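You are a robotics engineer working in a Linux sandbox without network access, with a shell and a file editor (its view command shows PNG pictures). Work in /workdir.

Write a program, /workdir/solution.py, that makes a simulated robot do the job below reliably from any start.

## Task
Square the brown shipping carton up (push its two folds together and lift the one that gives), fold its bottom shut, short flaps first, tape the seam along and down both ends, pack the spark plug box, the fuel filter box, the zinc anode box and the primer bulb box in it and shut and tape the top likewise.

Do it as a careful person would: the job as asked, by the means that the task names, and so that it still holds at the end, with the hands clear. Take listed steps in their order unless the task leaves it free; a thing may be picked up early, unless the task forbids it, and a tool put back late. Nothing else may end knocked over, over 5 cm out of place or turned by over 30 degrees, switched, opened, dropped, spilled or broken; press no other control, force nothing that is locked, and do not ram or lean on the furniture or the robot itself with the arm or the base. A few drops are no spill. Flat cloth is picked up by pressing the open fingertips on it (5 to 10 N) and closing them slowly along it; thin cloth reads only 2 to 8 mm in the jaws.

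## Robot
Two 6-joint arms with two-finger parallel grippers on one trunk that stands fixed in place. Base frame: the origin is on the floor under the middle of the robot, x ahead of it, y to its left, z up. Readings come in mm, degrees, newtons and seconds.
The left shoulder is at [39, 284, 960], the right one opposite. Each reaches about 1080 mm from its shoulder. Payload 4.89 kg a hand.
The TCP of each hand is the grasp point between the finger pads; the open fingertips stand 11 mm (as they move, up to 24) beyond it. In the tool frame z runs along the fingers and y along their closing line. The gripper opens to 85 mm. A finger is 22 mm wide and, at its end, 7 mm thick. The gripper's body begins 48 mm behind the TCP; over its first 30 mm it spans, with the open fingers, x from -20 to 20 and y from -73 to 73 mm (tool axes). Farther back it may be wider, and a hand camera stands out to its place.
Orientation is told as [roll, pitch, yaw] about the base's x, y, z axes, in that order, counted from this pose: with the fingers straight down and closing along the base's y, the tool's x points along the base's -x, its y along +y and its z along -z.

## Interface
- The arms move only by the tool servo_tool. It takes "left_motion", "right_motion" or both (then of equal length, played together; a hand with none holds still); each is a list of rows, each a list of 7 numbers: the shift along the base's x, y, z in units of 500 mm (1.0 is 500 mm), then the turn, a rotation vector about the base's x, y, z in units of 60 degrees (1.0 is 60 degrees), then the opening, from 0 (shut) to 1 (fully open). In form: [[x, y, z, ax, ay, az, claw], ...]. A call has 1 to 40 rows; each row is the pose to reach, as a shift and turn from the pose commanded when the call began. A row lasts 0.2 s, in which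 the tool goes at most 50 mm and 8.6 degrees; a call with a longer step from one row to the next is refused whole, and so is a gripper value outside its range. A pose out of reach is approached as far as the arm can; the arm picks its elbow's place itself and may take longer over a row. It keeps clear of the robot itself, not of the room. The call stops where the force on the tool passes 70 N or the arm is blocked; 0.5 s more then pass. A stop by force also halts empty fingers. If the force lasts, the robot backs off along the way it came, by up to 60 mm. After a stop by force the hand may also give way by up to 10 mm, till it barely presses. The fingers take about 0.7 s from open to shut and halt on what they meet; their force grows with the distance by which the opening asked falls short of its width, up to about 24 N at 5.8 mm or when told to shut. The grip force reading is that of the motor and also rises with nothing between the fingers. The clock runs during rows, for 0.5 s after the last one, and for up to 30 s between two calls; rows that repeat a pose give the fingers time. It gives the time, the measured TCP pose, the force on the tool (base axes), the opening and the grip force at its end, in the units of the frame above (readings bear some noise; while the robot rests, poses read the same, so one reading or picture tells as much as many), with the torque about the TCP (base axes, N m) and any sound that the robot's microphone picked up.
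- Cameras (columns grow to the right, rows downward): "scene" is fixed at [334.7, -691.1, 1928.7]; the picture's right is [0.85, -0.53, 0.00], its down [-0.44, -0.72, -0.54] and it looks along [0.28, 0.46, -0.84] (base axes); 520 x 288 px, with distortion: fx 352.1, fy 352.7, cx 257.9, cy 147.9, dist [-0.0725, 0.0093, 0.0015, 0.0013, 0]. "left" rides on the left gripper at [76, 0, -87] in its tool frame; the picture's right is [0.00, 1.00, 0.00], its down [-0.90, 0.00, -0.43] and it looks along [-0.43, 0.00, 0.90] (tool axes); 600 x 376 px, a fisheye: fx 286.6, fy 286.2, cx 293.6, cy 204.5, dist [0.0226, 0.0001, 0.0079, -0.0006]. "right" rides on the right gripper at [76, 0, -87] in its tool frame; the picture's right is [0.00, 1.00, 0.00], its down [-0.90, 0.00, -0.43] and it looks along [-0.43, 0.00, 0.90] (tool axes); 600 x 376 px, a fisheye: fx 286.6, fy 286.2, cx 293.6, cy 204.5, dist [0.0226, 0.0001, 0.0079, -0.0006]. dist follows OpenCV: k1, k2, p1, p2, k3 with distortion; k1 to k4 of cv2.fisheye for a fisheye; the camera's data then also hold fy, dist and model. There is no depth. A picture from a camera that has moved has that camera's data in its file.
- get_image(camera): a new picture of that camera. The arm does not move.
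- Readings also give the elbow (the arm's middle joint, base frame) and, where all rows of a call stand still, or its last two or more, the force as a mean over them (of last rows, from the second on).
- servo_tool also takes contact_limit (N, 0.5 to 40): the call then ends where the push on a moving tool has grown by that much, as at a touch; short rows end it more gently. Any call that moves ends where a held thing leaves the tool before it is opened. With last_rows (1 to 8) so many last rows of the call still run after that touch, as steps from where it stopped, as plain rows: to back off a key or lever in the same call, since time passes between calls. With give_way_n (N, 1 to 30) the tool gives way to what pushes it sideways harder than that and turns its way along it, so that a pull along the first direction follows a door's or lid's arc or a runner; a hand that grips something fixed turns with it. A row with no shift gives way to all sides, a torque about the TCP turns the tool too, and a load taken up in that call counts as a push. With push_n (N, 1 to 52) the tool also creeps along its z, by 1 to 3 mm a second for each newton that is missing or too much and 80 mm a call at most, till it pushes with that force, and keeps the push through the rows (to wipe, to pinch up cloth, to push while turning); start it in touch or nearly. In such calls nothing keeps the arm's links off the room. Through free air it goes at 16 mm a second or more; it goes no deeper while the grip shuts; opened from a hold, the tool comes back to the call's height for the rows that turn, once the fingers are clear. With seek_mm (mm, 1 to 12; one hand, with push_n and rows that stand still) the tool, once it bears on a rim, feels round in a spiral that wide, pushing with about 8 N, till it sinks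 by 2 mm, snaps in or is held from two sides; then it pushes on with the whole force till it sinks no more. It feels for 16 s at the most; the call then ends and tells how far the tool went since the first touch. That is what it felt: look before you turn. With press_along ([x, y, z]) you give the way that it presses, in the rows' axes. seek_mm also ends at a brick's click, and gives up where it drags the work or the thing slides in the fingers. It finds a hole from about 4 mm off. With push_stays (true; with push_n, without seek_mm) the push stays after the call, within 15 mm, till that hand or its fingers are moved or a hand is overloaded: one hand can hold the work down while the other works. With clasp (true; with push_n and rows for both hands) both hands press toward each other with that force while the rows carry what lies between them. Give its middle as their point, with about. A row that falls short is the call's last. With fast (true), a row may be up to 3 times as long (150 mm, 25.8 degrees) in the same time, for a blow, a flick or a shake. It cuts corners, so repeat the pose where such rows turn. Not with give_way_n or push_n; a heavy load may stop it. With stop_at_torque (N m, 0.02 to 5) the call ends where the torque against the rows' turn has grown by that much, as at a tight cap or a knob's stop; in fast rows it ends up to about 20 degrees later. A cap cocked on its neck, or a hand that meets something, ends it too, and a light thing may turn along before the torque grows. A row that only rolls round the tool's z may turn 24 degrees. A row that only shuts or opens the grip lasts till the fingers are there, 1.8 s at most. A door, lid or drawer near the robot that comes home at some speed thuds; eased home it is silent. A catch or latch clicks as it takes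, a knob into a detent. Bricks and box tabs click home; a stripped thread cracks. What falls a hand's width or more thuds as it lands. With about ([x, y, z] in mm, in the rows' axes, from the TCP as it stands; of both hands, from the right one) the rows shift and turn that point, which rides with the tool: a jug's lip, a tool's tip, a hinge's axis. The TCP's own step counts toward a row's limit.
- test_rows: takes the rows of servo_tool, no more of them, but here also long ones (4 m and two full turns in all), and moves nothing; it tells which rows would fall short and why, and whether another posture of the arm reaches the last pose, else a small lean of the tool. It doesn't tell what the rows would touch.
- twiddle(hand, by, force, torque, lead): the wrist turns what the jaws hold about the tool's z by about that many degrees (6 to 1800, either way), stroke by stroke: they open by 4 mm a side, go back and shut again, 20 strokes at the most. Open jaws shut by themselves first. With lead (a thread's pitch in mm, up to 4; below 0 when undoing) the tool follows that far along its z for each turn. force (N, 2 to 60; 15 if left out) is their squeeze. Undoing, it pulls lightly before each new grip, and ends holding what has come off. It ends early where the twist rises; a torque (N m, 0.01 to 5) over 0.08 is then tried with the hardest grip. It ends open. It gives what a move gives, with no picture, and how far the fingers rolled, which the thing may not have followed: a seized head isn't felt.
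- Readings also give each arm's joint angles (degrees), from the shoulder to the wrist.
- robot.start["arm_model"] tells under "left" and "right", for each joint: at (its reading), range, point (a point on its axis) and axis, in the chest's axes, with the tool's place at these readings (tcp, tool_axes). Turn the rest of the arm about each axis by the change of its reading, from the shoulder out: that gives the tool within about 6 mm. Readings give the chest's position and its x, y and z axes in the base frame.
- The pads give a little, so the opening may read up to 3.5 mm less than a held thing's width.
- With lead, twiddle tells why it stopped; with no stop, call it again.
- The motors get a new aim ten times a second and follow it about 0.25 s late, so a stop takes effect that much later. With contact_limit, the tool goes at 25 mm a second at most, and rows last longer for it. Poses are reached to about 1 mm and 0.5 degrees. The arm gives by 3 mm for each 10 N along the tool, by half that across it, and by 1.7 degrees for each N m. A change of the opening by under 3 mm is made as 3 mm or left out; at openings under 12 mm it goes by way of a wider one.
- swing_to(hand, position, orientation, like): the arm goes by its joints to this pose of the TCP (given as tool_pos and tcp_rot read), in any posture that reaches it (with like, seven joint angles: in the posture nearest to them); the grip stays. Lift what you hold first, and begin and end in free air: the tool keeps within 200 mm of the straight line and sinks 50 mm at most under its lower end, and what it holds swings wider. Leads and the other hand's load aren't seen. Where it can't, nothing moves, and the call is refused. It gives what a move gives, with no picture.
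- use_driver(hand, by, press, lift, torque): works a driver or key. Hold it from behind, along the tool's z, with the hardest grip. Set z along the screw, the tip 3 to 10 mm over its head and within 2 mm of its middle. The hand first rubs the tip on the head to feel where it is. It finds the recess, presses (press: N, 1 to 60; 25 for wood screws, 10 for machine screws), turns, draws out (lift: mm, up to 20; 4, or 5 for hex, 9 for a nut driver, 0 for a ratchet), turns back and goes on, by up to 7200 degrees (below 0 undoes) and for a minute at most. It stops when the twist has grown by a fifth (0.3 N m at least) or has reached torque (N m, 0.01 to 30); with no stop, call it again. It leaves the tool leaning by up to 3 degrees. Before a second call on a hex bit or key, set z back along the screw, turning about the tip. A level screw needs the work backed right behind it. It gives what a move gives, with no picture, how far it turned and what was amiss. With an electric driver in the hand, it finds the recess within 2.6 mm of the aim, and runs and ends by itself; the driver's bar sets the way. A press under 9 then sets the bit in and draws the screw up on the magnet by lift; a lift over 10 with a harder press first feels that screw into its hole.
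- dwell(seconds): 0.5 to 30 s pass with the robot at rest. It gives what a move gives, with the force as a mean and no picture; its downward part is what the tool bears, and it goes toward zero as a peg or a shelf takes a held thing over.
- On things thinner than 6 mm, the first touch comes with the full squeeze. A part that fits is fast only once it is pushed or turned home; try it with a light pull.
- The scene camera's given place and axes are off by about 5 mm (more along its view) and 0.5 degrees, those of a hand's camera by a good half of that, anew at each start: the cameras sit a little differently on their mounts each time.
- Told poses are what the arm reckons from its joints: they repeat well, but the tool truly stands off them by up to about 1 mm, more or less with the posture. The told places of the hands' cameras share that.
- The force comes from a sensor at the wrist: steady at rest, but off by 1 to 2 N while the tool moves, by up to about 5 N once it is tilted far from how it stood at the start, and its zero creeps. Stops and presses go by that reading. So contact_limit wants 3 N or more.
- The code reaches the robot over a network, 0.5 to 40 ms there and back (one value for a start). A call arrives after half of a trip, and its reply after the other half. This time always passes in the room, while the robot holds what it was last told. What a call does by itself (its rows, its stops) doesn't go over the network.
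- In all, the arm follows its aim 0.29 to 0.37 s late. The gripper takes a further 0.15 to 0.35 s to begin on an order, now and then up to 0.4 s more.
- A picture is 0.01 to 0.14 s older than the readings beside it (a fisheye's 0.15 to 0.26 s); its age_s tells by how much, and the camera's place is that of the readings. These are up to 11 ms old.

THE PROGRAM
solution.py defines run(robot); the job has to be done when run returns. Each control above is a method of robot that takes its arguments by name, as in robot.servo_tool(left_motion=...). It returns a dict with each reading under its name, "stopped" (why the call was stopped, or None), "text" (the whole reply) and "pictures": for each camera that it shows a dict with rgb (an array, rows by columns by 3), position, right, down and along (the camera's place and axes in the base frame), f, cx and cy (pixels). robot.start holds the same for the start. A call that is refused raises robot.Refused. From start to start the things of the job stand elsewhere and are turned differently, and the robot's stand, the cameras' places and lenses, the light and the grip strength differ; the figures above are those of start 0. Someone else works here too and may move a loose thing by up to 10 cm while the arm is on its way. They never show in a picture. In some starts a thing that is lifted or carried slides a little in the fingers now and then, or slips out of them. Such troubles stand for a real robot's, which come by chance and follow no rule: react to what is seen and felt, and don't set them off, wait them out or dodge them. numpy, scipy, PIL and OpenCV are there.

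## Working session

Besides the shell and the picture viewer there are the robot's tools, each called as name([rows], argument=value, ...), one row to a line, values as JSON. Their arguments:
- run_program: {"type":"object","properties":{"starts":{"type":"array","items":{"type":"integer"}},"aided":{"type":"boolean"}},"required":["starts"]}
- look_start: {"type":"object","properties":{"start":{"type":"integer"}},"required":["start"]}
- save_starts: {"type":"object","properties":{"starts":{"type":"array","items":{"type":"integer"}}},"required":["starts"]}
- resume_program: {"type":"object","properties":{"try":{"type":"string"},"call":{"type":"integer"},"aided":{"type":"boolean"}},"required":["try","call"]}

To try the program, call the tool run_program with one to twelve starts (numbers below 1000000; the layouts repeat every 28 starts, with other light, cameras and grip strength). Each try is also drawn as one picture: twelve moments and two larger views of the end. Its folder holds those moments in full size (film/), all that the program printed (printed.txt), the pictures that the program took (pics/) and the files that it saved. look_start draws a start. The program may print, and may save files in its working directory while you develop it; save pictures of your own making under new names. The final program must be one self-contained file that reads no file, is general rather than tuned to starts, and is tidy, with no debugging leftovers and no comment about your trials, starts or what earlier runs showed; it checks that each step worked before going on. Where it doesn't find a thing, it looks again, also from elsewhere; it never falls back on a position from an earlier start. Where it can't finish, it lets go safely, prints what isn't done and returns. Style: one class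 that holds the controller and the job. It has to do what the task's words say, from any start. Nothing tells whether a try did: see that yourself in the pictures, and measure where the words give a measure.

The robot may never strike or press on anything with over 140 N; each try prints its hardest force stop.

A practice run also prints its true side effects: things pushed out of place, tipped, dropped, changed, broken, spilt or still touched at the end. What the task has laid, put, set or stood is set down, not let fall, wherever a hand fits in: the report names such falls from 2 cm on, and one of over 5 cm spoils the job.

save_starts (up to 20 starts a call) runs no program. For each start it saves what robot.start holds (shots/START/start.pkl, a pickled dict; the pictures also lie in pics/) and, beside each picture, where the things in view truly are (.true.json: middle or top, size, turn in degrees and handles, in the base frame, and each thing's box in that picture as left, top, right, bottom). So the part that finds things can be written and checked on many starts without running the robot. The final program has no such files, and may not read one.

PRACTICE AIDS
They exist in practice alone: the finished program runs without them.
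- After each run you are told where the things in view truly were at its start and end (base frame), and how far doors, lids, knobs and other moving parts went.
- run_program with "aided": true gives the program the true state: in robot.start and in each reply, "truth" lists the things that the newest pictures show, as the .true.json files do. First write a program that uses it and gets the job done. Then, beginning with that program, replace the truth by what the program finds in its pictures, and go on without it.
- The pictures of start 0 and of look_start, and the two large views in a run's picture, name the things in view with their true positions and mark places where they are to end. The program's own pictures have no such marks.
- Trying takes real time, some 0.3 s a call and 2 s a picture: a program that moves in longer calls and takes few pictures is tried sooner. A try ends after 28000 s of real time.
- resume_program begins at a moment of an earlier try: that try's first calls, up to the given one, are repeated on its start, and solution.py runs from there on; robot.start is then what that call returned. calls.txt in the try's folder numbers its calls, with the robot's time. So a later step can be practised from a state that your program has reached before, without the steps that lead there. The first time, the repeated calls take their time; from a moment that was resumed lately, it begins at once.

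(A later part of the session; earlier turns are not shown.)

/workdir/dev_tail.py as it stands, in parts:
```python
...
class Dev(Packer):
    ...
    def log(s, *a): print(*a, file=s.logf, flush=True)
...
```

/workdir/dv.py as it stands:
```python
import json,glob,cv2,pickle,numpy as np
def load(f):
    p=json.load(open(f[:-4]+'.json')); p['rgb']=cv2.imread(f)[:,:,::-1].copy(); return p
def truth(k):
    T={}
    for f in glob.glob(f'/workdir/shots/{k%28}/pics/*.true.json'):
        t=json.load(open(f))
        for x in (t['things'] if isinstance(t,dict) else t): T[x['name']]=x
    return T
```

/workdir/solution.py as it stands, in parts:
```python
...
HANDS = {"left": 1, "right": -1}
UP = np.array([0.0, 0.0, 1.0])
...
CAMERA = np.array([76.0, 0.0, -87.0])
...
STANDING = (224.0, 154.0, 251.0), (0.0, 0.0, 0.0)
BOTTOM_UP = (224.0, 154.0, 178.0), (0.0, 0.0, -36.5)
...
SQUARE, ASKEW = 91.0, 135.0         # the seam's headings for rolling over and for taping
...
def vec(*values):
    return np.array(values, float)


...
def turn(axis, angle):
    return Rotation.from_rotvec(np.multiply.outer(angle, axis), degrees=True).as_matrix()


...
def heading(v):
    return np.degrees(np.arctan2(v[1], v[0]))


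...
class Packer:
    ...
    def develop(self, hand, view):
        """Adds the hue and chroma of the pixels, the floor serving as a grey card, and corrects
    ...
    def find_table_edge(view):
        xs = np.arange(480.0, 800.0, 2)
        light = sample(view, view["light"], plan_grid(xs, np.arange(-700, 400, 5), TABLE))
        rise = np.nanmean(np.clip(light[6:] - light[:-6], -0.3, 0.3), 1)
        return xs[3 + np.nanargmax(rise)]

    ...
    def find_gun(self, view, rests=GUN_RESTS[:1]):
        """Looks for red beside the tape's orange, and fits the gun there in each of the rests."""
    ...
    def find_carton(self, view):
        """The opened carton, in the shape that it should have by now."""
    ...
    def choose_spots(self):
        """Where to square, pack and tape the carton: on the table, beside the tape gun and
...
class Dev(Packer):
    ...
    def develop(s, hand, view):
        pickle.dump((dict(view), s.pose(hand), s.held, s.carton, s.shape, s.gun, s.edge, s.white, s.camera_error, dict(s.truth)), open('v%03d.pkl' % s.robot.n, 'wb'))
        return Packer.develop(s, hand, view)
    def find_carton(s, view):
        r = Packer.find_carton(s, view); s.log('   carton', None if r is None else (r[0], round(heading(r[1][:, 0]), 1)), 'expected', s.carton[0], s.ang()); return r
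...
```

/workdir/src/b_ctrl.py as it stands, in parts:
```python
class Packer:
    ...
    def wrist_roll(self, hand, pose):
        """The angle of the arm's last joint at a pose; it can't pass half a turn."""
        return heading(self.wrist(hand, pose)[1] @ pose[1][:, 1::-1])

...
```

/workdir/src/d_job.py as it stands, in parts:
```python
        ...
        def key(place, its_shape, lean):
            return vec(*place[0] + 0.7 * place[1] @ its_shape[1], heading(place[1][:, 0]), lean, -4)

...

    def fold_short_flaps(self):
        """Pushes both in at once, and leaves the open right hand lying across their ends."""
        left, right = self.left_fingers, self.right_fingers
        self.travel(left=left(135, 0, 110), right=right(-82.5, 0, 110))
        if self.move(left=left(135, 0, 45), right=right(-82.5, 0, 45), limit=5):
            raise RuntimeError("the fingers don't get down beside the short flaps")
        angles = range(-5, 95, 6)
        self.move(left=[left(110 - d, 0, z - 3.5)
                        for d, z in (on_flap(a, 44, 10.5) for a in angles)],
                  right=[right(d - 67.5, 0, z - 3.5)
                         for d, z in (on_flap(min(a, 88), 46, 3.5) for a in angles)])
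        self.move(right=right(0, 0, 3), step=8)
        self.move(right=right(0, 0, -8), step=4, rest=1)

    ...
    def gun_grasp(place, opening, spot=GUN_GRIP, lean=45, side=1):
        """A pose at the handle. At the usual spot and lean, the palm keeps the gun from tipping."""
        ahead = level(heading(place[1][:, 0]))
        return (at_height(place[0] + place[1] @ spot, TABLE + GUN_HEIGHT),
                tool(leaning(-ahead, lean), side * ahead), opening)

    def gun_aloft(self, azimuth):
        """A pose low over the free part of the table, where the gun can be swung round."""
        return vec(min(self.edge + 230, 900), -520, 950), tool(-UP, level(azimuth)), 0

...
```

```bash
cd /workdir; cat tile.py | head -20; ls runs/052_start297/film; awk '$1>=99 && $1<=140 {printf "%s:%s%s ",$1,$2,($4=="get_image"?"P":"")}' runs/052_start297/calls.txt; echo; sed -n '/-- shut and tape the bottom/,/pick_gun/p' runs/053_start297/log.txt | cut -c1-190 | sed 's/fold_short_flaps/fsf/g; s/fold_shut:[0-9]*>//; s/seal:[0-9]*>//; s/ T[-0-9,]*  *$//' | head -40; cd runs/052_start297; python3 ../../tile.py ../../o.png 2 1 pics/120_right.png pics/130_right.png pics/167_right.png pics/183_left.png
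```

```text
import cv2,sys,numpy as np
# usage: tile.py out cols scale files...
out,cols,sc=sys.argv[1],int(sys.argv[2]),float(sys.argv[3])
ims=[]
for f in sys.argv[4:]:
    im=cv2.imread(f)
    if im is None: print('missing',f); continue
    im=cv2.resize(im,None,fx=sc,fy=sc,interpolation=cv2.INTER_CUBIC if sc>1 else cv2.INTER_AREA)
    cv2.putText(im,f.split('/')[-1][:-4],(3,14),0,0.5,(0,0,0),3);cv2.putText(im,f.split('/')[-1][:-4],(3,14),0,0.5,(0,255,255),1)
    ims.append(im)
H=max(i.shape[0] for i in ims);W=max(i.shape[1] for i in ims)
ims=[cv2.copyMakeBorder(i,0,H-i.shape[0],0,W-i.shape[1],0) for i in ims]
while len(ims)%cols: ims.append(ims[0]*0)
cv2.imwrite(out,np.vstack([np.hstack(ims[i:i+cols]) for i in range(0,len(ims),cols)]))
00_0s.png
01_26s.png
02_49s.png
03_73s.png
04_96s.png
05_129s.png
06_154s.png
07_195s.png
08_251s.png
09_311s.png
10_373s.png
11_461s.png
99:239.7 100:244.7 101:244.7P 102:247.3 103:250.5 104:253.7 105:257.7 106:258.9 107:260.3 108:261.9 109:263.3 110:265.1 111:268.1 112:269.1 113:270.3 114:271.3 115:272.4 116:273.8 117:275.9 118:276.8 119:277.8 120:278.8 121:279.8 122:282.4 123:287.2 124:288.8 125:289.8 126:290.8 127:291.8 128:292.8 129:293.8 130:294.8 131:295.8 132:296.8 133:298.9 134:298.9P 135:305.5 136:305.5P 137:306.8 138:309.4 139:311.0 140:312.4 
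-- shut and tape the bottom
   carton (array([ 723.7, -115.4,  865.5]), np.float64(135.2)) expected [ 723.7 -115.3  865.5] 670,-169,866 -44.0 90 W89 B0,-0,0,0 T0,-0,0,0
101 t245 travel:444 L 628,400,1184 F 0.0,0.1,1.1 g85 R 782,-173,1038 F 0.1,-0.4,0.1 g85 | 670,-169,866 -44.0 90 W89 B0,-0,0,0
102 t248 fsf:979>travel:444 L 620,-12,1044 F -0.3,0.7,0.4 g43 R 782,-173,1038 F -0.1,0.0,-0.1 g85 | 670,-169,866 -44.0 90 W89 B0,-0,0,0
103 t251 fsf:980 L 620,-12,979 F -0.5,1.1,0.6 g43 R 782,-173,973 F 0.1,0.2,0.1 g85 | 670,-169,866 -44.0 90 W89 B0,-0,0,0
104 t255 fsf:983 L 669,-60,943 F -3.0,3.0,4.0 g43 R 739,-130,932 F -0.1,-1.1,4.7 g86 | 667,-167,866 -44.0 90 W89 B86,80,0,0
105 t257 fsf:987 L 669,-60,943 F -1.8,1.7,4.4 g43 R 724,-116,933 F 2.1,-1.9,2.6 g85 | 667,-167,866 -44.0 90 W89 B86,83,0,0
106 t258 fsf:988 L 669,-61,940 F -0.5,1.0,0.2 g43 R 723,-115,922 F -0.1,-1.6,6.0 g86 | 667,-167,866 -44.0 90 W89 B93,93,0,0
107 t260 fold_far_flap:1001 L 674,41,1026 F -0.8,0.7,0.1 g43 R 723,-115,922 F 1.4,-1.4,4.2 g86 | 667,-167,866 -44.0 90 W89 B93,94,0,0
108 t261 fold_far_flap:1002 L 714,2,974 F -0.7,0.2,0.8 g43 R 723,-115,921 F 0.5,-0.5,4.9 g86 | 667,-167,866 -44.0 90 W89 B93,94,0,0
109 t263 fold_far_flap:1003>grip:420 L 714,2,974 F -0.4,0.5,0.3 g4 R 723,-115,921 F 0.8,-1.3,4.8 g86 | 667,-167,866 -44.0 90 W89 B93,94,0,0
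110 t266 fold_far_flap:1007 L 686,-26,958 F 1.5,0.9,5.8 g4 R 723,-115,921 F -0.7,-1.1,4.7 g85 | 666,-167,867 -44.0 90 W89 B94,94,0,44
111 t267 fold_far_flap:1008 L 685,-27,958 F 0.0,0.1,5.7 g4 R 720,-119,1003 F 0.2,-0.5,-0.4 g85 | 666,-168,867 -44.0 90 W89 B86,87,0,44
112 t268 fold_far_flap:1009 L 678,-34,947 F -0.4,0.0,4.4 g4 R 720,-119,1003 F 0.3,-0.2,0.0 g85 | 665,-168,866 -44.0 90 W89 B87,88,0,59
113 t269 fold_far_flap:1010 L 678,-34,947 F -0.5,-1.1,4.4 g4 R 770,-96,999 F -0.2,-0.2,0.6 g85 | 665,-168,867 -44.0 90 W89 B87,88,0,59
114 t270 fold_far_flap:1011 L 678,-34,946 F -0.2,-0.5,5.1 g4 R 770,-96,955 F 0.5,-0.1,0.6 g85 | 665,-168,866 -44.0 90 W89 B87,88,0,59
115 t272 fold_far_flap:1012 L 612,-26,970 F -0.9,-0.3,1.1 g26 R 770,-96,957 F 1.8,0.3,4.5 g86 | 663,-170,866 -44.0 90 W89 B87,88,0,53
116 t274 fold_shut:1027 L 613,-26,970 F -1.0,-0.3,1.3 g26 R 764,-102,934 F -0.2,0.0,6.3 g86 | 664,-169,866 -44.0 90 W89 B89,89,0,83
117 t275 press:436 L 613,-26,970 F -0.8,-0.2,1.2 g26 R 764,-102,930 F -0.3,-0.1,6.4 g86 | 665,-169,866 -44.0 90 W89 B90,90,0,88
118 t276 press:436 L 613,-26,970 F -1.0,-0.5,1.4 g26 R 764,-102,929 F -0.3,-0.1,11.1 g86 | 665,-169,866 -44.0 90 W89 B90,90,0,90
119 t277 press:436 L 613,-26,971 F -0.6,-0.3,1.1 g26 R 765,-102,929 F -0.5,-0.6,15.1 g86 | 665,-169,866 -44.0 90 W89 B90,90,0,90
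120 t279 fold_shut:1029 L 568,-51,999 F 0.0,0.9,0.6 g50 R 764,-102,929 F 0.6,0.8,14.9 g86 | 665,-169,866 -44.0 90 W89 B90,90,0,90
121 t284 fold_shut:1032 L 672,-67,950 F 1.2,-0.6,5.8 g51 R 764,-101,929 F -0.2,0.2,15.7 g86 | 665,-168,866 -44.0 90 W89 B90,90,81,90
122 t286 fold_shut:1033 L 672,-66,942 F -0.3,0.6,8.9 g50 R 764,-101,929 F 0.5,0.5,15.2 g86 | 665,-168,866 -44.0 90 W89 B90,90,89,90
123 t287 fold_shut:1034 L 673,-66,943 F 0.0,1.1,8.9 g50 R 764,-102,968 F -0.4,0.0,0.7 g85 | 665,-168,866 -44.0 90 W89 B90,90,89,90
124 t288 press:436 L 672,-66,942 F 0.9,1.2,11.1 g50 R 764,-102,968 F 0.4,-0.4,0.4 g85 | 665,-168,866 -44.0 90 W89 B90,90,89,90
125 t289 press:436 L 672,-66,942 F 0.8,0.5,12.8 g50 R 764,-102,968 F 0.2,-0.4,0.4 g85 | 665,-168,866 -44.0 90 W89 B90,90,89,90
126 t291 fold_shut:1036 L 672,-66,942 F -0.9,0.7,13.1 g50 R 640,-215,1185 F 0.6,0.1,-0.2 g85 | 665,-168,866 -44.0 90 W89 B90,90,89,90
127 PIC ['right'] fold_shut:1037
   carton (array([ 717.3, -114. ,  865.5]), np.float64(136.1)) expected [ 723.7 -115.4  865.5] 665,-168,866 -44.0 90 W89 B90,90,89,90 T0,-0,2,0
128 t297 pick_gun:1065>travel:444 L 672,-66,942 F 0.5,0.7,12.8 g50 R 815,-592,900 F 1.1,-0.2,0.6 g51 | 665,-168,866 -44.0 90 W89 B90,90,89,90
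```

View /workdir/o.png

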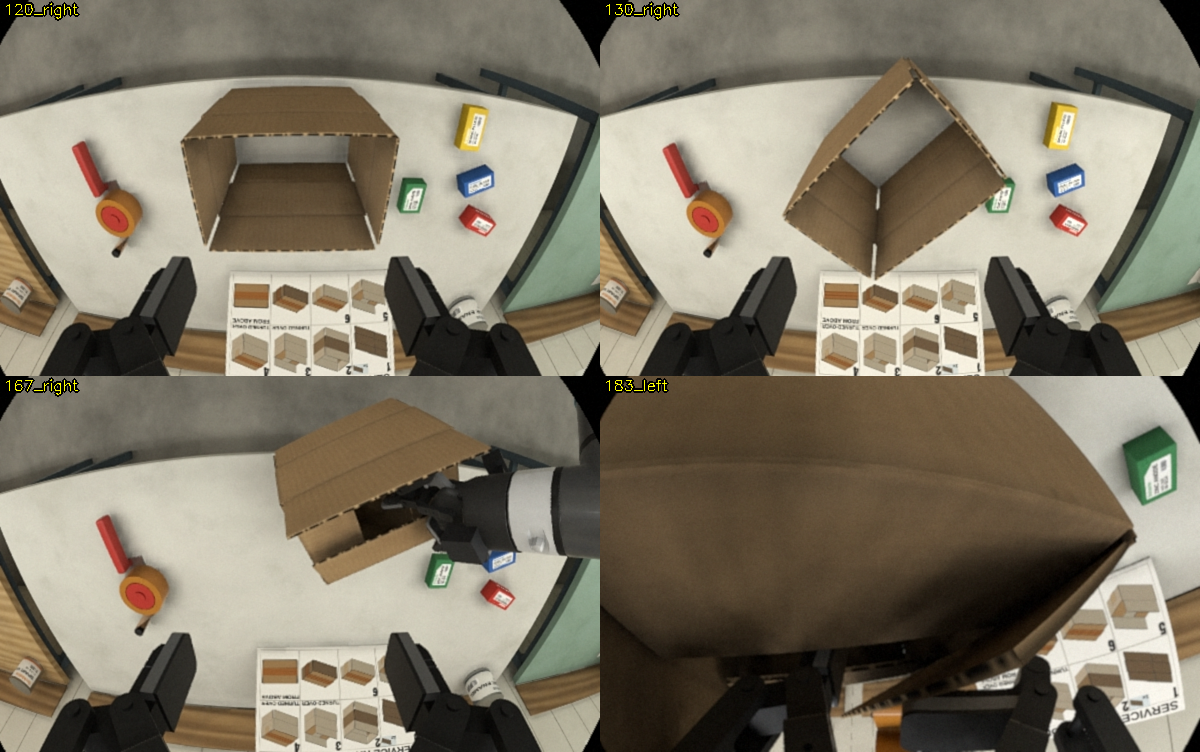

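```bash
cd /workdir; cat > probe.py <<'E'
def run(robot):
    o = robot.start
    for h in ('left','right'): print(h, o[h+'_tool_pos'], o[h+'_tcp_rot'], o[h+'_ft_force'], o[h+'_grip_width'])
    for c in ('left','right','scene'): o = robot.get_image(camera=c)
    t = o['truth']; t = t['things'] if isinstance(t, dict) else t
    print([(x['name'][22:], x.get('centre') if len(x['name'])<22 else x.get('now'), x.get('yaw'), x.get('tilt')) for x in t if 'carton' in x['name'] and 'top' not in x['name']])
E
cp probe.py solution.py
cat > fin.py <<'E'
"""offline views of final-build runs: F=Fin('052_start297'); v=F.view(130)"""
from off import *
from dv import load
CAMR=np.array([[0,1,0],[-.9026,0,-.4304],[-.4304,0,.9026]]).T
class Fin(Packer):
    def __init__(s,run):
        s.files={int(f.split('/')[-1][:3]):f for f in sorted(glob.glob(f'/workdir/runs/{run}/pics/*.png')) if '000_' not in f}
        s.white={}; s.camera_error={}; s.bias=np.zeros(3); s.gun=None
        for h in HANDS:
            v=s.view(min(n for n,f in s.files.items() if h in f))
            if h=='left': s.edge=s.find_table_edge(v)
        s.gun=s.find_gun(v); s.choose_spots()
    def view(s,n):
        f=s.files[n]; v=load(f); v['position']=vec(*v['position']); R=np.array([v['right'],v['down'],v['along']]).T@CAMR.T; P=(v['position']-R@CAMERA,R)
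        s.pose=lambda h:P
        return s.develop('left' if 'left' in f else 'right',v)
E
python3 - <<'E'
from fin import *
s=Fin('052_start297'); print(s.edge,s.spots,s.camera_error)
s.shape=STANDING
for n,az in((120,SQUARE),(130,ASKEW)):
    s.carton=(s.spots[az]+125.5*UP,turn(UP,az)); r=s.find_carton(s.view(n)); print(r[0],heading(r[1][:,0]))
s.shape=BOTTOM_UP; r=s.find_carton(s.view(167)); print(r and (r[0],heading(r[1][:,0])))
E
grep -n "^   carton" runs/053_start297/log.txt | head -6 | cut -c1-150
```

```text
120:   carton (array([ 745.7, -147.9,  818.5]), np.float64(89.1)) expected [ 744.7 -150.6  818.5] 747,-131,742 -91.0 0 W77 B0,-0,0,0 T0,-0,0,0
123:   carton (array([ 745.7, -147.9,  818.5]), np.float64(89.1)) expected [ 745.7 -147.9  818.5] 747,-131,742 -91.0 0 W77 B0,-0,0,0 T0,-0,0,0
132:   carton (array([ 724.5, -141.9,  865.5]), np.float64(91.2)) expected [ 725.  -140.9  865.5] 647,-142,866 -89.0 90 W90 B0,-0,0,0 T0,-0,0,0
135:   carton (array([ 725. , -140.9,  865.5]), np.float64(91.2)) expected [ 725.  -140.9  865.5] 647,-142,866 -89.0 90 W90 B0,-0,0,0 T0,-0,0,0
144:   carton (array([ 723.7, -115.3,  865.5]), np.float64(135.1)) expected [ 725.  -115.   865.5] 670,-169,866 -44.0 90 W89 B0,-0,0,0 T0,-0,0,0
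147:   carton (array([ 723.7, -115.4,  865.5]), np.float64(135.2)) expected [ 723.7 -115.3  865.5] 670,-169,866 -44.0 90 W89 B0,-0,0,0 T0,-0,0,0Traceback (most recent call last):
  File "<stdin>", line 2, in <module>
  File "/workdir/fin.py", line 12, in __init__
    s.gun=s.find_gun(v); s.choose_spots()
                         ~~~~~~~~~~~~~~^^
  File "<string>", line 652, in choose_spots
AttributeError: 'Fin' object has no attribute 'foot'
```

resume_program(try="052_start297", call=115, aided=true)

```text
start 297: the program ran to its end; ended at 272 s after 3 calls; force stops 0; side effects: kit carton back bottom is still touched; picture: runs/054_start297/film.png
truly, at the start (base frame, mm): brown shipping carton middle [762.0, -69.0, 742.0], turned -84.0 degrees; spark plug box middle [705.0, 222.0, 754.0], turned 43.0 degrees; brown shipping carton inside top [718.0, -73.0, 818.0], turned -84.0 degrees; fuel filter box middle [877.0, 264.0, 760.0], turned 112.0 degrees; zinc anode box middle [843.0, 94.0, 755.0], turned 9.0 degrees; primer bulb box middle [976.0, 29.0, 761.0], turned -114.0 degrees; brown shipping carton back bottom flap middle [689.0, -227.0, 751.0], turned to 0.0 degrees (shut 90.0, open 0.0); brown shipping carton back wall middle [777.0, -218.0, 751.0], turned to 178.0 degrees (shut 90.0, open 0.0); brown shipping carton front bottom flap middle [674.0, -77.0, 742.0], turned to 0.0 degrees (shut 90.0, open 0.0); brown shipping carton left bottom flap middle [674.0, -42.0, 748.0], turned to 0.0 degrees (shut 90.0, open 0.0); brown shipping carton left wall middle [759.0, -34.0, 748.0], turned to 2.0 degrees (shut 90.0, open 0.0); brown shipping carton back top flap middle [866.0, -209.0, 751.0], turned to 0.0 degrees (shut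 90.0, open 0.0); brown shipping carton left top flap middle [843.0, -25.0, 748.0], turned to 0.0 degrees (shut 90.0, open 0.0); brown shipping carton front top flap middle [851.0, -60.0, 742.0], turned to 0.0 degrees (shut 90.0, open 0.0)
truly, at the end (base frame, mm): brown shipping carton middle [667.0, -167.0, 866.0], turned -44.0 degrees; spark plug box middle [700.0, 225.0, 754.0], turned 180.0 degrees; brown shipping carton inside top [720.0, -112.0, 911.0], turned -44.0 degrees; fuel filter box middle [820.0, 273.0, 760.0], turned 114.0 degrees; zinc anode box middle [865.0, 120.0, 755.0], turned -180.0 degrees; primer bulb box middle [933.0, 325.0, 761.0], turned -112.0 degrees; brown shipping carton back bottom flap middle [753.0, -82.0, 937.0], turned to 59.2 degrees (shut 90.0, open 0.0); brown shipping carton left bottom flap middle [668.0, -62.0, 915.0], turned to 87.1 degrees (shut 90.0, open 0.0); brown shipping carton right bottom flap middle [774.0, -164.0, 915.0], turned to 88.2 degrees (shut 90.0, open 0.0); brown shipping carton left wall middle [642.0, -34.0, 866.0], turned to 89.0 degrees (shut 90.0, open 0.0); brown shipping carton back wall middle [776.0, -59.0, 867.0], turned to 91.0 degrees (shut 90.0, open 0.0); brown shipping carton front bottom flap middle [667.0, -167.0, 955.0], turned to 0.3 degrees (shut 90.0, open 0.0); brown shipping carton right wall middle [801.0, -191.0, 867.0], turned to 89.0 degrees (shut 90.0, open 0.0); brown shipping carton left top flap middle [642.0, -35.0, 781.0], turned to 0.4 degrees (shut 90.0, open 0.0); brown shipping carton back top flap middle [776.0, -59.0, 778.0], turned to 0.4 degrees (shut 90.0, open 0.0); brown shipping carton front top flap middle [667.0, -167.0, 778.0], turned to 0.5 degrees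 (shut 90.0, open 0.0)
truly, parts that move: brown shipping carton back bottom flap turns from 90 (shut) to 0 (open) degrees: 0 at the start, -0.4 to 59.2 on the way, 59.2 at the end; brown shipping carton back wall turns from 90 (shut) to 0 (open) degrees: 178 at the start, 45 to 178 on the way, 91 at the end; brown shipping carton front bottom flap turns from 90 (shut) to 0 (open) degrees: 0 at the start, 0 to 0.3 on the way, 0.3 at the end; brown shipping carton left bottom flap turns from 90 (shut) to 0 (open) degrees: 0 at the start, 0 to 93.2 on the way, 87.1 at the end; brown shipping carton left wall turns from 90 (shut) to 0 (open) degrees: 2 at the start, 2 to 135 on the way, 89 at the end; brown shipping carton back top flap turns from 90 (shut) to 0 (open) degrees: 0 at the start, 0 to 1.2 on the way, 0.4 at the end; brown shipping carton left top flap turns from 90 (shut) to 0 (open) degrees: 0 at the start, 0 to 0.4 on the way, 0.4 at the end; brown shipping carton front top flap turns from 90 (shut) to 0 (open) degrees: 0 at the start, -0.2 to 0.6 on the way, 0.5 at the end
left [679.8, -32.6, 946.7] [68.9, -22.0, -88.7] [-0.7, -0.2, 4.9] 3.6
right [771.0, -96.2, 954.6] [0.1, -0.1, 44.9] [0.4, 0.1, 0.4] 85.3
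[('', [667.0, -167.0, 866.0], -44.0, 90), ('inside', None, -44.0, None), ('back bottom flap', 59.2, None, None), ('left bottom flap', 87.1, None, None), ('right bottom flap', 88.2, None, None), ('left wall', 89.0, None, None), ('back wall', 91.0, None, None), ('front bottom flap', 0.3, None, None), ('right wall', 89.0, None, None)]
```

resume_program(try="052_start297", call=116, aided=true)

```text
start 297: the program ran to its end; ended at 274 s after 3 calls; force stops 0; side effects: kit carton back bottom is still touched; picture: runs/055_start297/film.png
truly, at the start (base frame, mm): brown shipping carton middle [762.0, -69.0, 742.0], turned -84.0 degrees; spark plug box middle [705.0, 222.0, 754.0], turned 43.0 degrees; brown shipping carton inside top [718.0, -73.0, 818.0], turned -84.0 degrees; fuel filter box middle [877.0, 264.0, 760.0], turned 112.0 degrees; zinc anode box middle [843.0, 94.0, 755.0], turned 9.0 degrees; primer bulb box middle [976.0, 29.0, 761.0], turned -114.0 degrees; brown shipping carton back bottom flap middle [689.0, -227.0, 751.0], turned to 0.0 degrees (shut 90.0, open 0.0); brown shipping carton back wall middle [777.0, -218.0, 751.0], turned to 178.0 degrees (shut 90.0, open 0.0); brown shipping carton front bottom flap middle [674.0, -77.0, 742.0], turned to 0.0 degrees (shut 90.0, open 0.0); brown shipping carton left bottom flap middle [674.0, -42.0, 748.0], turned to 0.0 degrees (shut 90.0, open 0.0); brown shipping carton left wall middle [759.0, -34.0, 748.0], turned to 2.0 degrees (shut 90.0, open 0.0); brown shipping carton back top flap middle [866.0, -209.0, 751.0], turned to 0.0 degrees (shut 90.0, open 0.0); brown shipping carton left top flap middle [843.0, -25.0, 748.0], turned to 0.0 degrees (shut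 90.0, open 0.0); brown shipping carton front top flap middle [851.0, -60.0, 742.0], turned to 0.0 degrees (shut 90.0, open 0.0)
truly, at the end (base frame, mm): brown shipping carton middle [625.0, -182.0, 866.0], turned -39.0 degrees; spark plug box middle [700.0, 225.0, 754.0], turned 180.0 degrees; brown shipping carton inside top [672.0, -122.0, 912.0], turned -39.0 degrees; fuel filter box middle [820.0, 273.0, 760.0], turned 114.0 degrees; zinc anode box middle [865.0, 120.0, 755.0], turned -180.0 degrees; primer bulb box middle [933.0, 325.0, 761.0], turned -112.0 degrees; brown shipping carton back bottom flap middle [709.0, -78.0, 953.0], turned to 28.7 degrees (shut 90.0, open 0.0); brown shipping carton left bottom flap middle [615.0, -77.0, 918.0], turned to 82.3 degrees (shut 90.0, open 0.0); brown shipping carton right bottom flap middle [730.0, -168.0, 919.0], turned to 86.1 degrees (shut 90.0, open 0.0); brown shipping carton back wall middle [724.0, -64.0, 870.0], turned to 91.2 degrees (shut 90.0, open 0.0); brown shipping carton left wall middle [587.0, -52.0, 865.0], turned to 88.8 degrees (shut 90.0, open 0.0); brown shipping carton right wall middle [761.0, -193.0, 871.0], turned to 88.8 degrees (shut 90.0, open 0.0); brown shipping carton front bottom flap middle [622.0, -181.0, 955.0], turned to 0.3 degrees (shut 90.0, open 0.0); brown shipping carton back top flap middle [727.0, -64.0, 781.0], turned to 0.1 degrees (shut 90.0, open 0.0); brown shipping carton left top flap middle [591.0, -53.0, 780.0], turned to 0.4 degrees (shut 90.0, open 0.0); brown shipping carton front top flap middle [629.0, -181.0, 778.0], turned to 1.2 degrees (shut 90.0, open 0.0)
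truly, parts that move: brown shipping carton back bottom flap turns from 90 (shut) to 0 (open) degrees: 0 at the start, 0 to 59.2 on the way, 28.7 at the end; brown shipping carton back wall turns from 90 (shut) to 0 (open) degrees: 178 at the start, 91 to 178 on the way, 91.2 at the end; brown shipping carton front bottom flap turns from 90 (shut) to 0 (open) degrees: 0 at the start, 0 to 0.3 on the way, 0.3 at the end; brown shipping carton left bottom flap turns from 90 (shut) to 0 (open) degrees: 0 at the start, 0 to 87.1 on the way, 82.3 at the end; brown shipping carton left wall turns from 90 (shut) to 0 (open) degrees: 2 at the start, 2 to 89 on the way, 88.8 at the end; brown shipping carton back top flap turns from 90 (shut) to 0 (open) degrees: 0 at the start, 0 to 0.4 on the way, 0.1 at the end; brown shipping carton left top flap turns from 90 (shut) to 0 (open) degrees: 0 at the start, 0 to 0.4 on the way, 0.4 at the end; brown shipping carton front top flap turns from 90 (shut) to 0 (open) degrees: 0 at the start, 0 to 1.2 on the way, 1.2 at the end
left [614.9, -24.5, 970.4] [68.8, -21.8, -89.1] [-0.6, -0.4, 1.2] 25.9
right [771.1, -96.1, 954.5] [0.2, -0.1, 44.9] [0.4, 0.0, 0.0] 85.3
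[('', [625.0, -182.0, 866.0], -39.0, 89), ('inside', None, -39.0, None), ('back bottom flap', 28.7, None, None), ('left bottom flap', 82.3, None, None), ('right bottom flap', 86.1, None, None), ('back wall', 91.2, None, None), ('left wall', 88.8, None, None), ('right wall', 88.8, None, None), ('front bottom flap', 0.3, None, None)]
```

```bash
cd /workdir; sed -i 's/s.white={}; s.camera_error={}; s.bias/s.foot={h:vec(60,420*k,960) for h,k in HANDS.items()}; s.white={}; s.camera_error={}; s.bias/' fin.py; for d in runs/051* runs/053* runs/042*; do grep -A2 -h "fold_far_flap.* g26 R" $d/log.txt | grep -v '^--' | awk -F' R ' '{print $2}' | awk 'NR%3==1 {printf "[%s %s %s] ", $3, $10, $11} NR%3==2 {printf "%s %s %s; ", $3,$10,$11}'; echo; done | cut -c1-200; python3 tile.py o.png 2 1 $(ls runs/054*/pics/*.png | tail -3 | grep -v scene) $(ls runs/055*/pics/*.png | tail -3| grep -v scene)
```

```text
[1.8,1.3,4.1 B87,88,0,54 T0,-0,1,-1] -0.2,1.2,6.2 B89,89,0,84 T0,-0,1,-0; [1.8,1.8,4.4 B90,90,90,90 T88,87,56,0] 0.1,1.5,6.7 B90,90,90,90 T89,89,84,0; 
[0.6,-0.1,5.1 B87,88,0,58 T0,-0,1,-1] 0.0,-1.0,5.9 B90,90,0,87 T0,-0,1,-0; [1.1,1.1,4.4 B90,90,90,90 T88,87,56,1] -0.5,0.6,5.5 B90,90,90,90 T89,89,83,1; 
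[1.3,0.8,4.6 B87,88,0,54 T0,-0,1,-1] -1.3,0.9,6.5 B89,89,0,83 T0,-0,1,0; [2.8,2.4,2.8 B90,90,90,90 T88,87,54,1] -0.1,0.8,6.4 B90,90,90,90 T89,89,81,1; 
[2.6,0.8,4.8 B87,88,0,53 T0,-0,1,-1] 0.4,0.3,7.2 B89,89,0,83 T0,-0,1,-0; [3.0,1.8,3.7 B90,90,90,90 T88,87,54,0] -0.8,-0.9,6.6 B90,90,90,90 T89,89,82,0; 
[0.1,1.7,5.2 B87,88,0,52 T0,-0,2,-1] -1.7,1.1,6.8 B89,89,0,84 T0,-0,2,0; [2.7,1.2,3.3 B90,90,90,90 T88,87,54,1] -2.4,-0.8,7.1 B90,90,90,90 T89,89,82,1; 
[0.7,1.0,3.7 B86,88,0,54 T0,-0,0,-1] -0.6,-0.5,6.2 B89,90,0,84 T0,-0,0,0; [2.2,0.9,1.8 B90,90,90,90 T88,86,55,1] -1.2,0.3,5.7 B90,90,90,90 T89,89,83,1; 
[0.5,0.4,5.0 B87,88,0,56 T0,-0,1,-1] -1.1,0.3,6.8 B89,90,0,85 T0,-0,1,-1; [1.8,1.9,4.0 B90,90,90,90 T88,87,55,1] -1.2,-0.4,7.2 B90,90,90,90 T89,89,82,1; 
[0.3,0.5,5.4 B87,88,0,54 T0,-0,1,-1] -1.1,0.5,6.4 B89,89,0,84 T0,-0,1,-0; [1.6,1.5,3.2 B90,90,90,90 T88,87,54,0] -3.5,0.3,6.2 B90,90,90,90 T89,89,82,0; 
[1.8,0.3,4.5 B87,88,0,53 T0,-0,2,-1] -0.2,0.0,6.3 B89,89,0,83 T0,-0,2,-0; [2.6,1.7,4.2 B90,90,90,90 T88,87,54,1] -0.2,-1.1,6.9 B90,90,90,90 T89,89,82,1; 
[1.9,0.2,5.4 B87,88,0,54 T0,-0,0,-1] -0.4,-0.5,7.0 B89,89,0,84 T0,-0,0,-0; [1.6,1.5,4.3 B90,90,90,90 T88,87,55,0] -1.6,0.8,7.4 B90,90,90,90 T89,89,82,0; 
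[1.6,0.1,4.7 B87,87,0,56 T0,-0,0,-1] -0.3,0.0,5.6 B89,89,0,86 T0,-0,0,-1; [2.2,1.3,3.3 B90,90,90,90 T87,87,55,1] -1.1,-0.7,6.1 B90,90,90,90 T89,89,82,1; 
[1.1,0.8,4.3 B87,88,0,53 T0,-0,2,-1] -0.7,1.1,7.0 B89,89,0,84 T0,-0,2,0; [0.8,1.6,3.6 B90,90,90,90 T88,87,54,1] -1.8,0.3,7.3 B90,90,90,90 T89,89,83,1; 
[2.2,1.2,4.1 B86,88,0,54 T0,-0,0,-2] 0.0,0.7,6.4 B89,90,0,84 T0,-0,0,-0; 
[1.8,0.3,4.6 B87,88,0,56 T0,-0,1,-1] 0.3,1.0,5.3 B89,90,0,86 T0,-0,1,-0; [1.6,2.7,3.1 B90,90,90,90 T88,87,55,0] -1.2,0.8,5.5 B90,90,90,90 T89,89,83,0; 
[1.2,0.9,5.4 B87,88,0,55 T0,-0,1,-0] -0.2,0.0,7.1 B89,90,0,85 T0,-0,1,0; [3.1,2.4,4.4 B90,90,90,90 T88,87,55,0] 0.2,0.0,7.3 B90,90,90,90 T89,89,83,0; 
[0.6,0.3,5.6 B86,88,0,54 T0,-0,1,-2] 0.2,-0.8,6.8 B89,89,0,84 T0,-0,1,-0; [1.9,1.5,4.4 B90,90,90,90 T88,87,55,0] -2.0,-0.6,7.0 B90,90,90,90 T89,89,82,0; 
```

View /workdir/o.png

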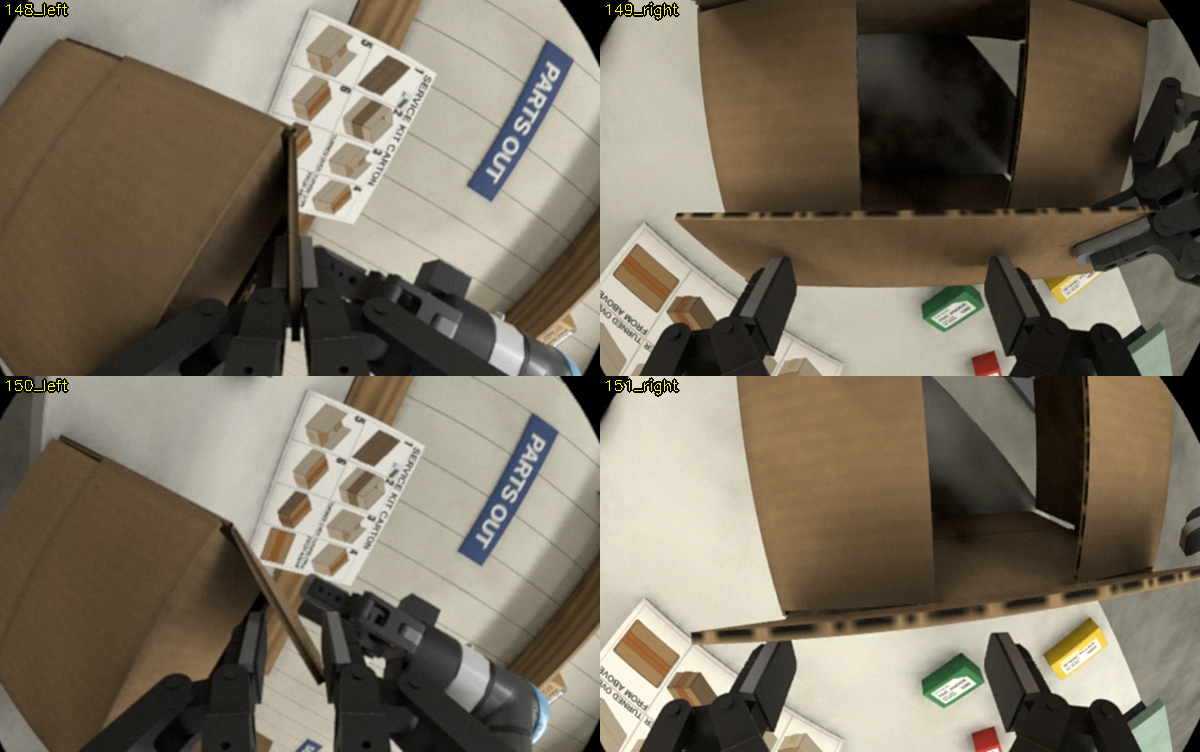

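```bash
cd /workdir
cd runs/052_start302; grep get_image calls.txt | awk '$1>95{printf "%s ",$1}'; echo; ls pics/*.png | xargs -n1 basename | awk -F_ '$1>120{printf "%s%s ",$1,substr($2,1,1)}'; echo; awk '$1>=395 {printf "%s:%s%s ",$1,$2,($4=="get_image"?"P":"")}' calls.txt
```

```text
98 100 112 117 124 126 158 166 168 182 184 196 202 205 207 238 240 242 243 245 254 262 270 273 280 282 294 297 309 312 324 327 339 347 375 384 386 403 412 414 429 438 440 455 
127r 129r 143l 149l 156l 159l 195l 204l 206r 221r 223r 236l 243l 246l 248l 282r 284r 286l 287r 289r 299r 308r 317r 320l 327l 329l 342r 345l 358r 361l 374r 377l 390r 399r 428r 438l 440r 457r 467l 469r 484r 494l 496r 512r 
395:943.0 396:948.0 397:949.7 398:950.9 399:952.1 400:953.2 401:954.3 402:956.6 403:956.6P 404:963.0 405:964.3 406:966.2 407:972.8 408:974.1 409:976.0 410:979.9 411:984.8 412:984.8P 413:989.9 414:989.9P 415:992.7 416:996.0 417:999.3 418:1001.4 419:1002.5 420:1003.6 421:1004.7 422:1006.0 423:1011.0 424:1012.7 425:1013.6 426:1014.7 427:1015.8 428:1018.1 429:1018.1P 430:1024.6 431:1025.9 432:1027.8 433:1034.5 434:1035.8 435:1037.7 436:1041.7 437:1046.6 438:1046.6P 439:1051.6 440:1051.7P 441:1054.5 442:1057.8 443:1061.1 444:1063.2 445:1064.3 446:1065.5 447:1066.6 448:1067.9 449:1072.8 450:1074.5 451:1075.4 452:1076.5 453:1077.6 454:1080.0 455:1080.0P 456:1086.4 457:1087.7 458:1089.6 459:1096.2 460:1097.5 461:1099.4 462:1103.3 
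```

```bash
cd /workdir/runs/052_start302; python3 ../../tile.py ../../o.png 3 0.7 pics/129_right.png pics/143_left.png pics/159_right.png pics/195_left.png pics/204_left.png pics/206_right.png pics/399_right.png pics/428_right.png pics/457_right.png; ls pics/*.png | xargs -n1 basename | awk -F_ '$1>120 && $1<300{printf "%s ",$0}' | sed 's/.png//g'
```

```text
missing pics/159_right.png
127_right 129_right 143_left 149_left 156_left 159_left 195_left 204_left 206_right 221_right 223_right 236_left 243_left 246_left 248_left 282_right 284_right 286_left 287_right 289_right 299_right [ WARN:0@0.027] global loadsave.cpp:275 findDecoder imread_('pics/159_right.png'): can't open/read file: check file path/integrity
```

View /workdir/o.png

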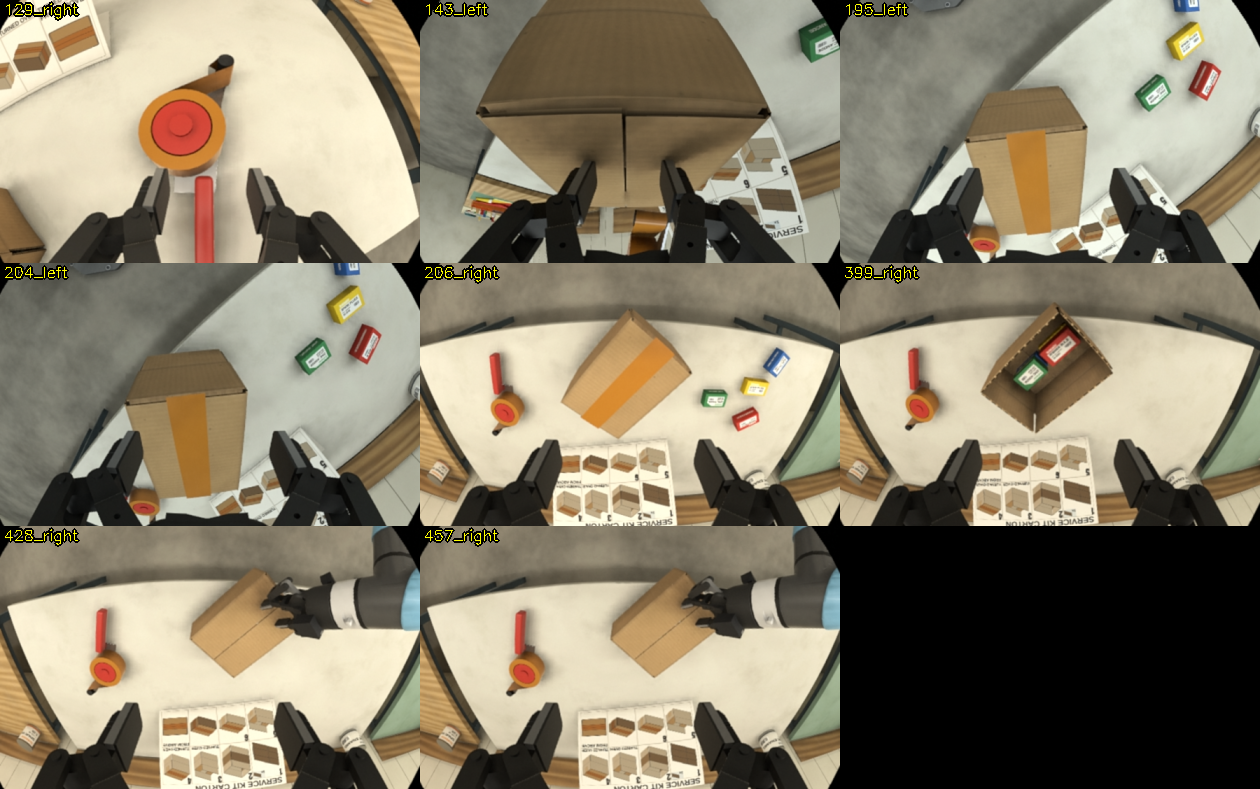

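```bash
cd /workdir; python3 - <<'E'
from fin import *
from dv import truth
s=Fin('052_start302'); print(s.edge,s.spots)
def show(g): print(g[0],round(heading(g[1][:,0]),1),'roll',round(s.wrist_roll('right',s.gun_grasp(g,0))),round(s.wrist_roll('right',s.gun_aloft(heading(g[1][:,0])))))
show(s.gun); show(s.find_gun(s.view(428)))
r=[]
for k in range(28):
    T=truth(k).get('red tape gun')
    if T: r.append((T['yaw'],round(s.wrist_roll('right',s.gun_grasp((vec(*T['centre']),turn(UP,T['yaw'])),0)))))
print(sorted(r))
E
awk '$1>=100 && $1<=158 {printf "%s:%.1f%s ",$1,$2-p,($4=="get_image"?"P":"")} {p=$2}' runs/052_start302/calls.txt; echo; n=$(grep -m1 "PIC.*pick_gun" runs/053_start302/log.txt | cut -d' ' -f1); awk -v n=$n '$1>=n && $1<=n+58 {printf "%s:%.1f%s ",$1,$2-p,($4=="get_image"?"P":"")} {p=$2}' runs/053_start302/calls.txt; echo; sed -n '/-- shut and tape the bottom/,/taped/p' runs/053_start302/log.txt | grep -B1 '^   roll' | grep -v '^--' | awk '/^ / {print n, $0; next} {n=$1}' | tr -s ' ' | tail -16
```

```text
626.0 {91.0: array([ 725., -141.,  740.]), 135.0: array([ 725., -115.,  740.])}
[ 837.6 -504.7  769. ] -11.2 roll 174 174
[ 836. -520.  769.] -17.2 roll 179 -179
[(-13.0, 164), (-11.0, 174), (5.0, 163), (10.0, 152), (10.0, 154), (11.0, 139), (12.0, 151), (15.0, 150), (30.0, 123), (36.0, 124)]
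100:0.0P 101:1.3 102:2.7 103:1.9 104:1.5 105:1.9 106:6.9 107:3.2 108:2.1 109:2.1 110:1.9 111:2.5 112:0.0P 113:1.3 114:2.1 115:2.7 116:2.7 117:0.1P 118:2.5 119:1.4 120:1.3 121:1.3 122:1.3 123:1.3 124:0.0P 125:2.6 126:0.0P 127:2.8 128:1.3 129:4.1 130:1.5 131:1.1 132:1.1 133:2.4 134:2.3 135:2.3 136:2.7 137:1.3 138:2.6 139:1.3 140:1.3 141:1.3 142:1.3 143:1.3 144:1.4 145:1.3 146:1.3 147:1.5 148:4.9 149:3.3 150:8.1 151:2.3 152:4.4 153:0.9 154:2.9 155:1.3 156:8.7 157:2.1 158:0.0P 
100:0.0P 101:1.3 102:2.7 103:1.9 104:1.5 105:1.9 106:6.9 107:3.5 108:2.1 109:2.1 110:1.9 111:2.5 112:0.0P 113:1.2 114:2.1 115:2.7 116:1.3 117:2.7 118:1.3 119:1.4 120:0.0P 121:2.5 122:1.3 123:0.1P 124:2.5 125:0.0P 126:2.8 127:4.1 128:1.5 129:1.2 130:1.1 131:2.3 132:2.3 133:2.3 134:2.7 135:1.3 136:1.3 137:2.5 138:1.4 139:1.3 140:1.3 141:1.3 142:1.3 143:2.1 144:4.7 145:3.3 146:7.0 147:1.9 148:4.4 149:1.0 150:1.7 151:1.3 152:8.7 153:2.1 154:0.0P 155:0.2P 156:4.8 157:0.0P 158:5.5 
121 roll [-65. 12. 0. 14.3] at [-67.9 1. 13.9] pe [-1.1 2.8] F [-0.6 -0.3 4.9]
122 roll [-65. 12. 0. 14.3] at [-66.9 0.8 13.8] pe [-1.1 2.3] F [-0.6 0.2 5.9]
124 roll [-30. 12. 0. 7.6] at [-31.9 0.5 13.6] pe [-1.1 2.3] F [-0.4 0.2 5.4]
126 roll [10. 12. 0. 0.] at [ 9. -0.1 13.9] pe [-1.1 2.1] F [-1.4 -0.4 7.1]
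131 roll [ 40. 12. 0. -20.] at [40.6 0.8 14.2] pe [-1.1 2.4] F [-0.9 0.5 6.3]
132 roll [ 70. 12. 0. -40.] at [71.5 0.5 14.1] pe [-1.1 2.5] F [-1.6 0. 6.4]
133 roll [100. 12. 0. -60.] at [101.6 0.9 13.7] pe [-1.1 2.7] F [-1.2 -0.8 7.6]
134 roll [125.5 -22. 90. -60. ] at [125.4 -0.8 -12.4] pe [4.9 4.5] F [ 0.3 -0.9 -0.2]
135 roll [125.5 -22. 90. -60. ] at [125. -1. -13.2] pe [1.6 4.5] F [ 3.2 -1.3 -0.2]
136 roll [125.5 -22. 90. -60. ] at [123.8 -1.1 -13.7] pe [-0.8 4.5] F [ 5.2 -0.4 0.4]
137 roll [125.5 -50. 90. -60. ] at [122.9 -0.5 -42.5] pe [-1.5 4.5] F [ 4.4 -0.2 0.5]
138 roll [125.5 -50. 90. -60. ] at [122.4 -0.7 -42.7] pe [-2.9 4.5] F [ 6.2 -0.5 0.4]
139 roll [125.5 -50. 90. -55. ] at [121.5 -0.7 -43.1] pe [-2.7 4.5] F [ 5.7 -0.9 -1. ]
140 roll [125.5 -50. 90. -50. ] at [121.1 -0.8 -43.2] pe [-2.7 4.5] F [ 5.2 -0.8 -0.8]
141 roll [125.5 -50. 90. -45. ] at [120.4 -0.6 -42.9] pe [-2.7 4.5] F [ 5.7 -1.2 -0.1]
142 roll [125.5 -50. 90. -40. ] at [122. -0.2 -43.9] pe [-2.7 4.5] F [ 6.3 -0.2 -1. ]
```

```bash
cd /workdir
cat > t29.py <<'E'
"""forces along the tape strokes"""
import sys,re,glob
for f in sum([sorted(glob.glob(f'runs/{r}*/log.txt')) for r in sys.argv[1:]],[]):
    L=open(f).read().split('\n'); o=''; last=None
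    for i,l in enumerate(L):
        if l.startswith('   roll'):
            n=[float(x) for x in re.findall(r'-?\d+\.?\d*',l)]; key=tuple(n[:3]); F=n[9:12]
            fn={-90:-F[0],0:F[2],90:F[0]}[n[2]]
            if key!=last: o+=' '+{(-125.5,-45):'A',(-125.5,-12):'B',(-98,12):'C',(125.5,-22):'|D',(125.5,-50):'E'}.get(key[:2],'')
            elif n[2]==90 and n[3]>-60 and 'snap' not in L[i-1]: continue
            else: o+=','
            o+=f'{fn:.0f}' if n[2]!=90 else f'{fn:.1f}'; last=key
            if n[2]==90 and 'rip' in L[i-1]: o+='r'
            if 'snap' in L[i-1]: print(f[5:8]+f[14:-8].rjust(4),o); o=''
E
python3 t29.py 051 053
```

```text
051   0  A8,5 B6 C1,4,5 6 5 6 7 7 8,6 |D0.9,4.2r,5.2 E5.1r,6.7
051   0  A9,5 B6 C4,5 3,6 5,4,8 6 6 8 7 |D1.4r,3.6,5.7 E5.2r,7.9
051   1  A7 B4,7 C5 3,6 5 3,7 3,6 6 6 |D-0.2,3.3,4.2,4.6r,5.1 E4.5r,5.9,6.3
051   1  A8,6 B6 C-0,4,6 3,6 4,7 5,5,5,7 6 7 7 |D-0.0,3.7,5.4r E4.7r,5.8,8.6
051  21  A7 B4,6 C3,5 4,6 7 3,7 7 7 8,6 |D-0.1,-0.3,2.9,4.5r,5.9 E5.8r,7.8
051  21  A8,6 B6 C1,4,5 7 4,7 6 6 7 7 |D2.5r,5.1 E6.0r,7.1
051   3  A9,6 B6 C1,4,6 5,7 4,6 6 6 8,7 7 |D2.2r,5.1 E5.2r,6.9
051   3  A10,6 B6 C0,3,6 5 4,6 5 6 8,7 8 |D4.0r,5.4 E6.1r,8.6
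051   5  A8 B5 C1,5,5,7 4,6 4,7 5 6 8,6 8 |D1.0r,4.2,5.2 E5.2r,7.4
051   5  A9,6 B6 C-0,4,5 5,6 5 5,5,7 7 7 8 |D1.9r,5.7 E5.4r,7.5
051   6  A8,6 B6 C0,1,6 4,7 6 8 7 8 8,6 |D0.3,2.9,4.2r,5.2 E5.2r,7.0
051   6  A8 B6 C0,3,6 6 4,6 8 6 8 8 |D0.4,4.1,5.4r E5.7r,7.8
051   7  A7 B6 C3,5 4,7 4,7 6 4,7 7 7 |D1.0r,4.4,5.2 E5.3r,6.8
051   7  A7 B6 C1,4,5,6 4,6 7 5,5 7 7 8 |D-0.6,2.8,4.7r,5.9 E4.9r,5.7,5.8
051   8  A8 B6 C4,5,6 6 6 4,5 5 7 8 |D4.5r,5.7 E5.5r,7.6
051   8  A9,6 B6 C0,4,6 6 3,6 6 5 6 12,7 |D2.5r,5.2 E6.0r,7.6
053 297  A8 B5 C2,6 4,6 6 4,7 7 8 8 |D2.8r,5.3 E3.9r,5.2,7.2
053 297  A8 B5 C2,6 4,7 5 5 6 8,6 7 |D-1.0,3.2,5.1r E6.2r,6.0
053 302  A8 B5,6 C1,5,6 5,6 5 7 6 6 8 |D0.3,3.2,5.2r E4.4r,6.2,6.3
053 302  A9,6 B6 C0,2,7 4,7 5 4,4,7 8 8 8 |D0.8,3.5,4.7r,6.4 E5.4r,8.4
```

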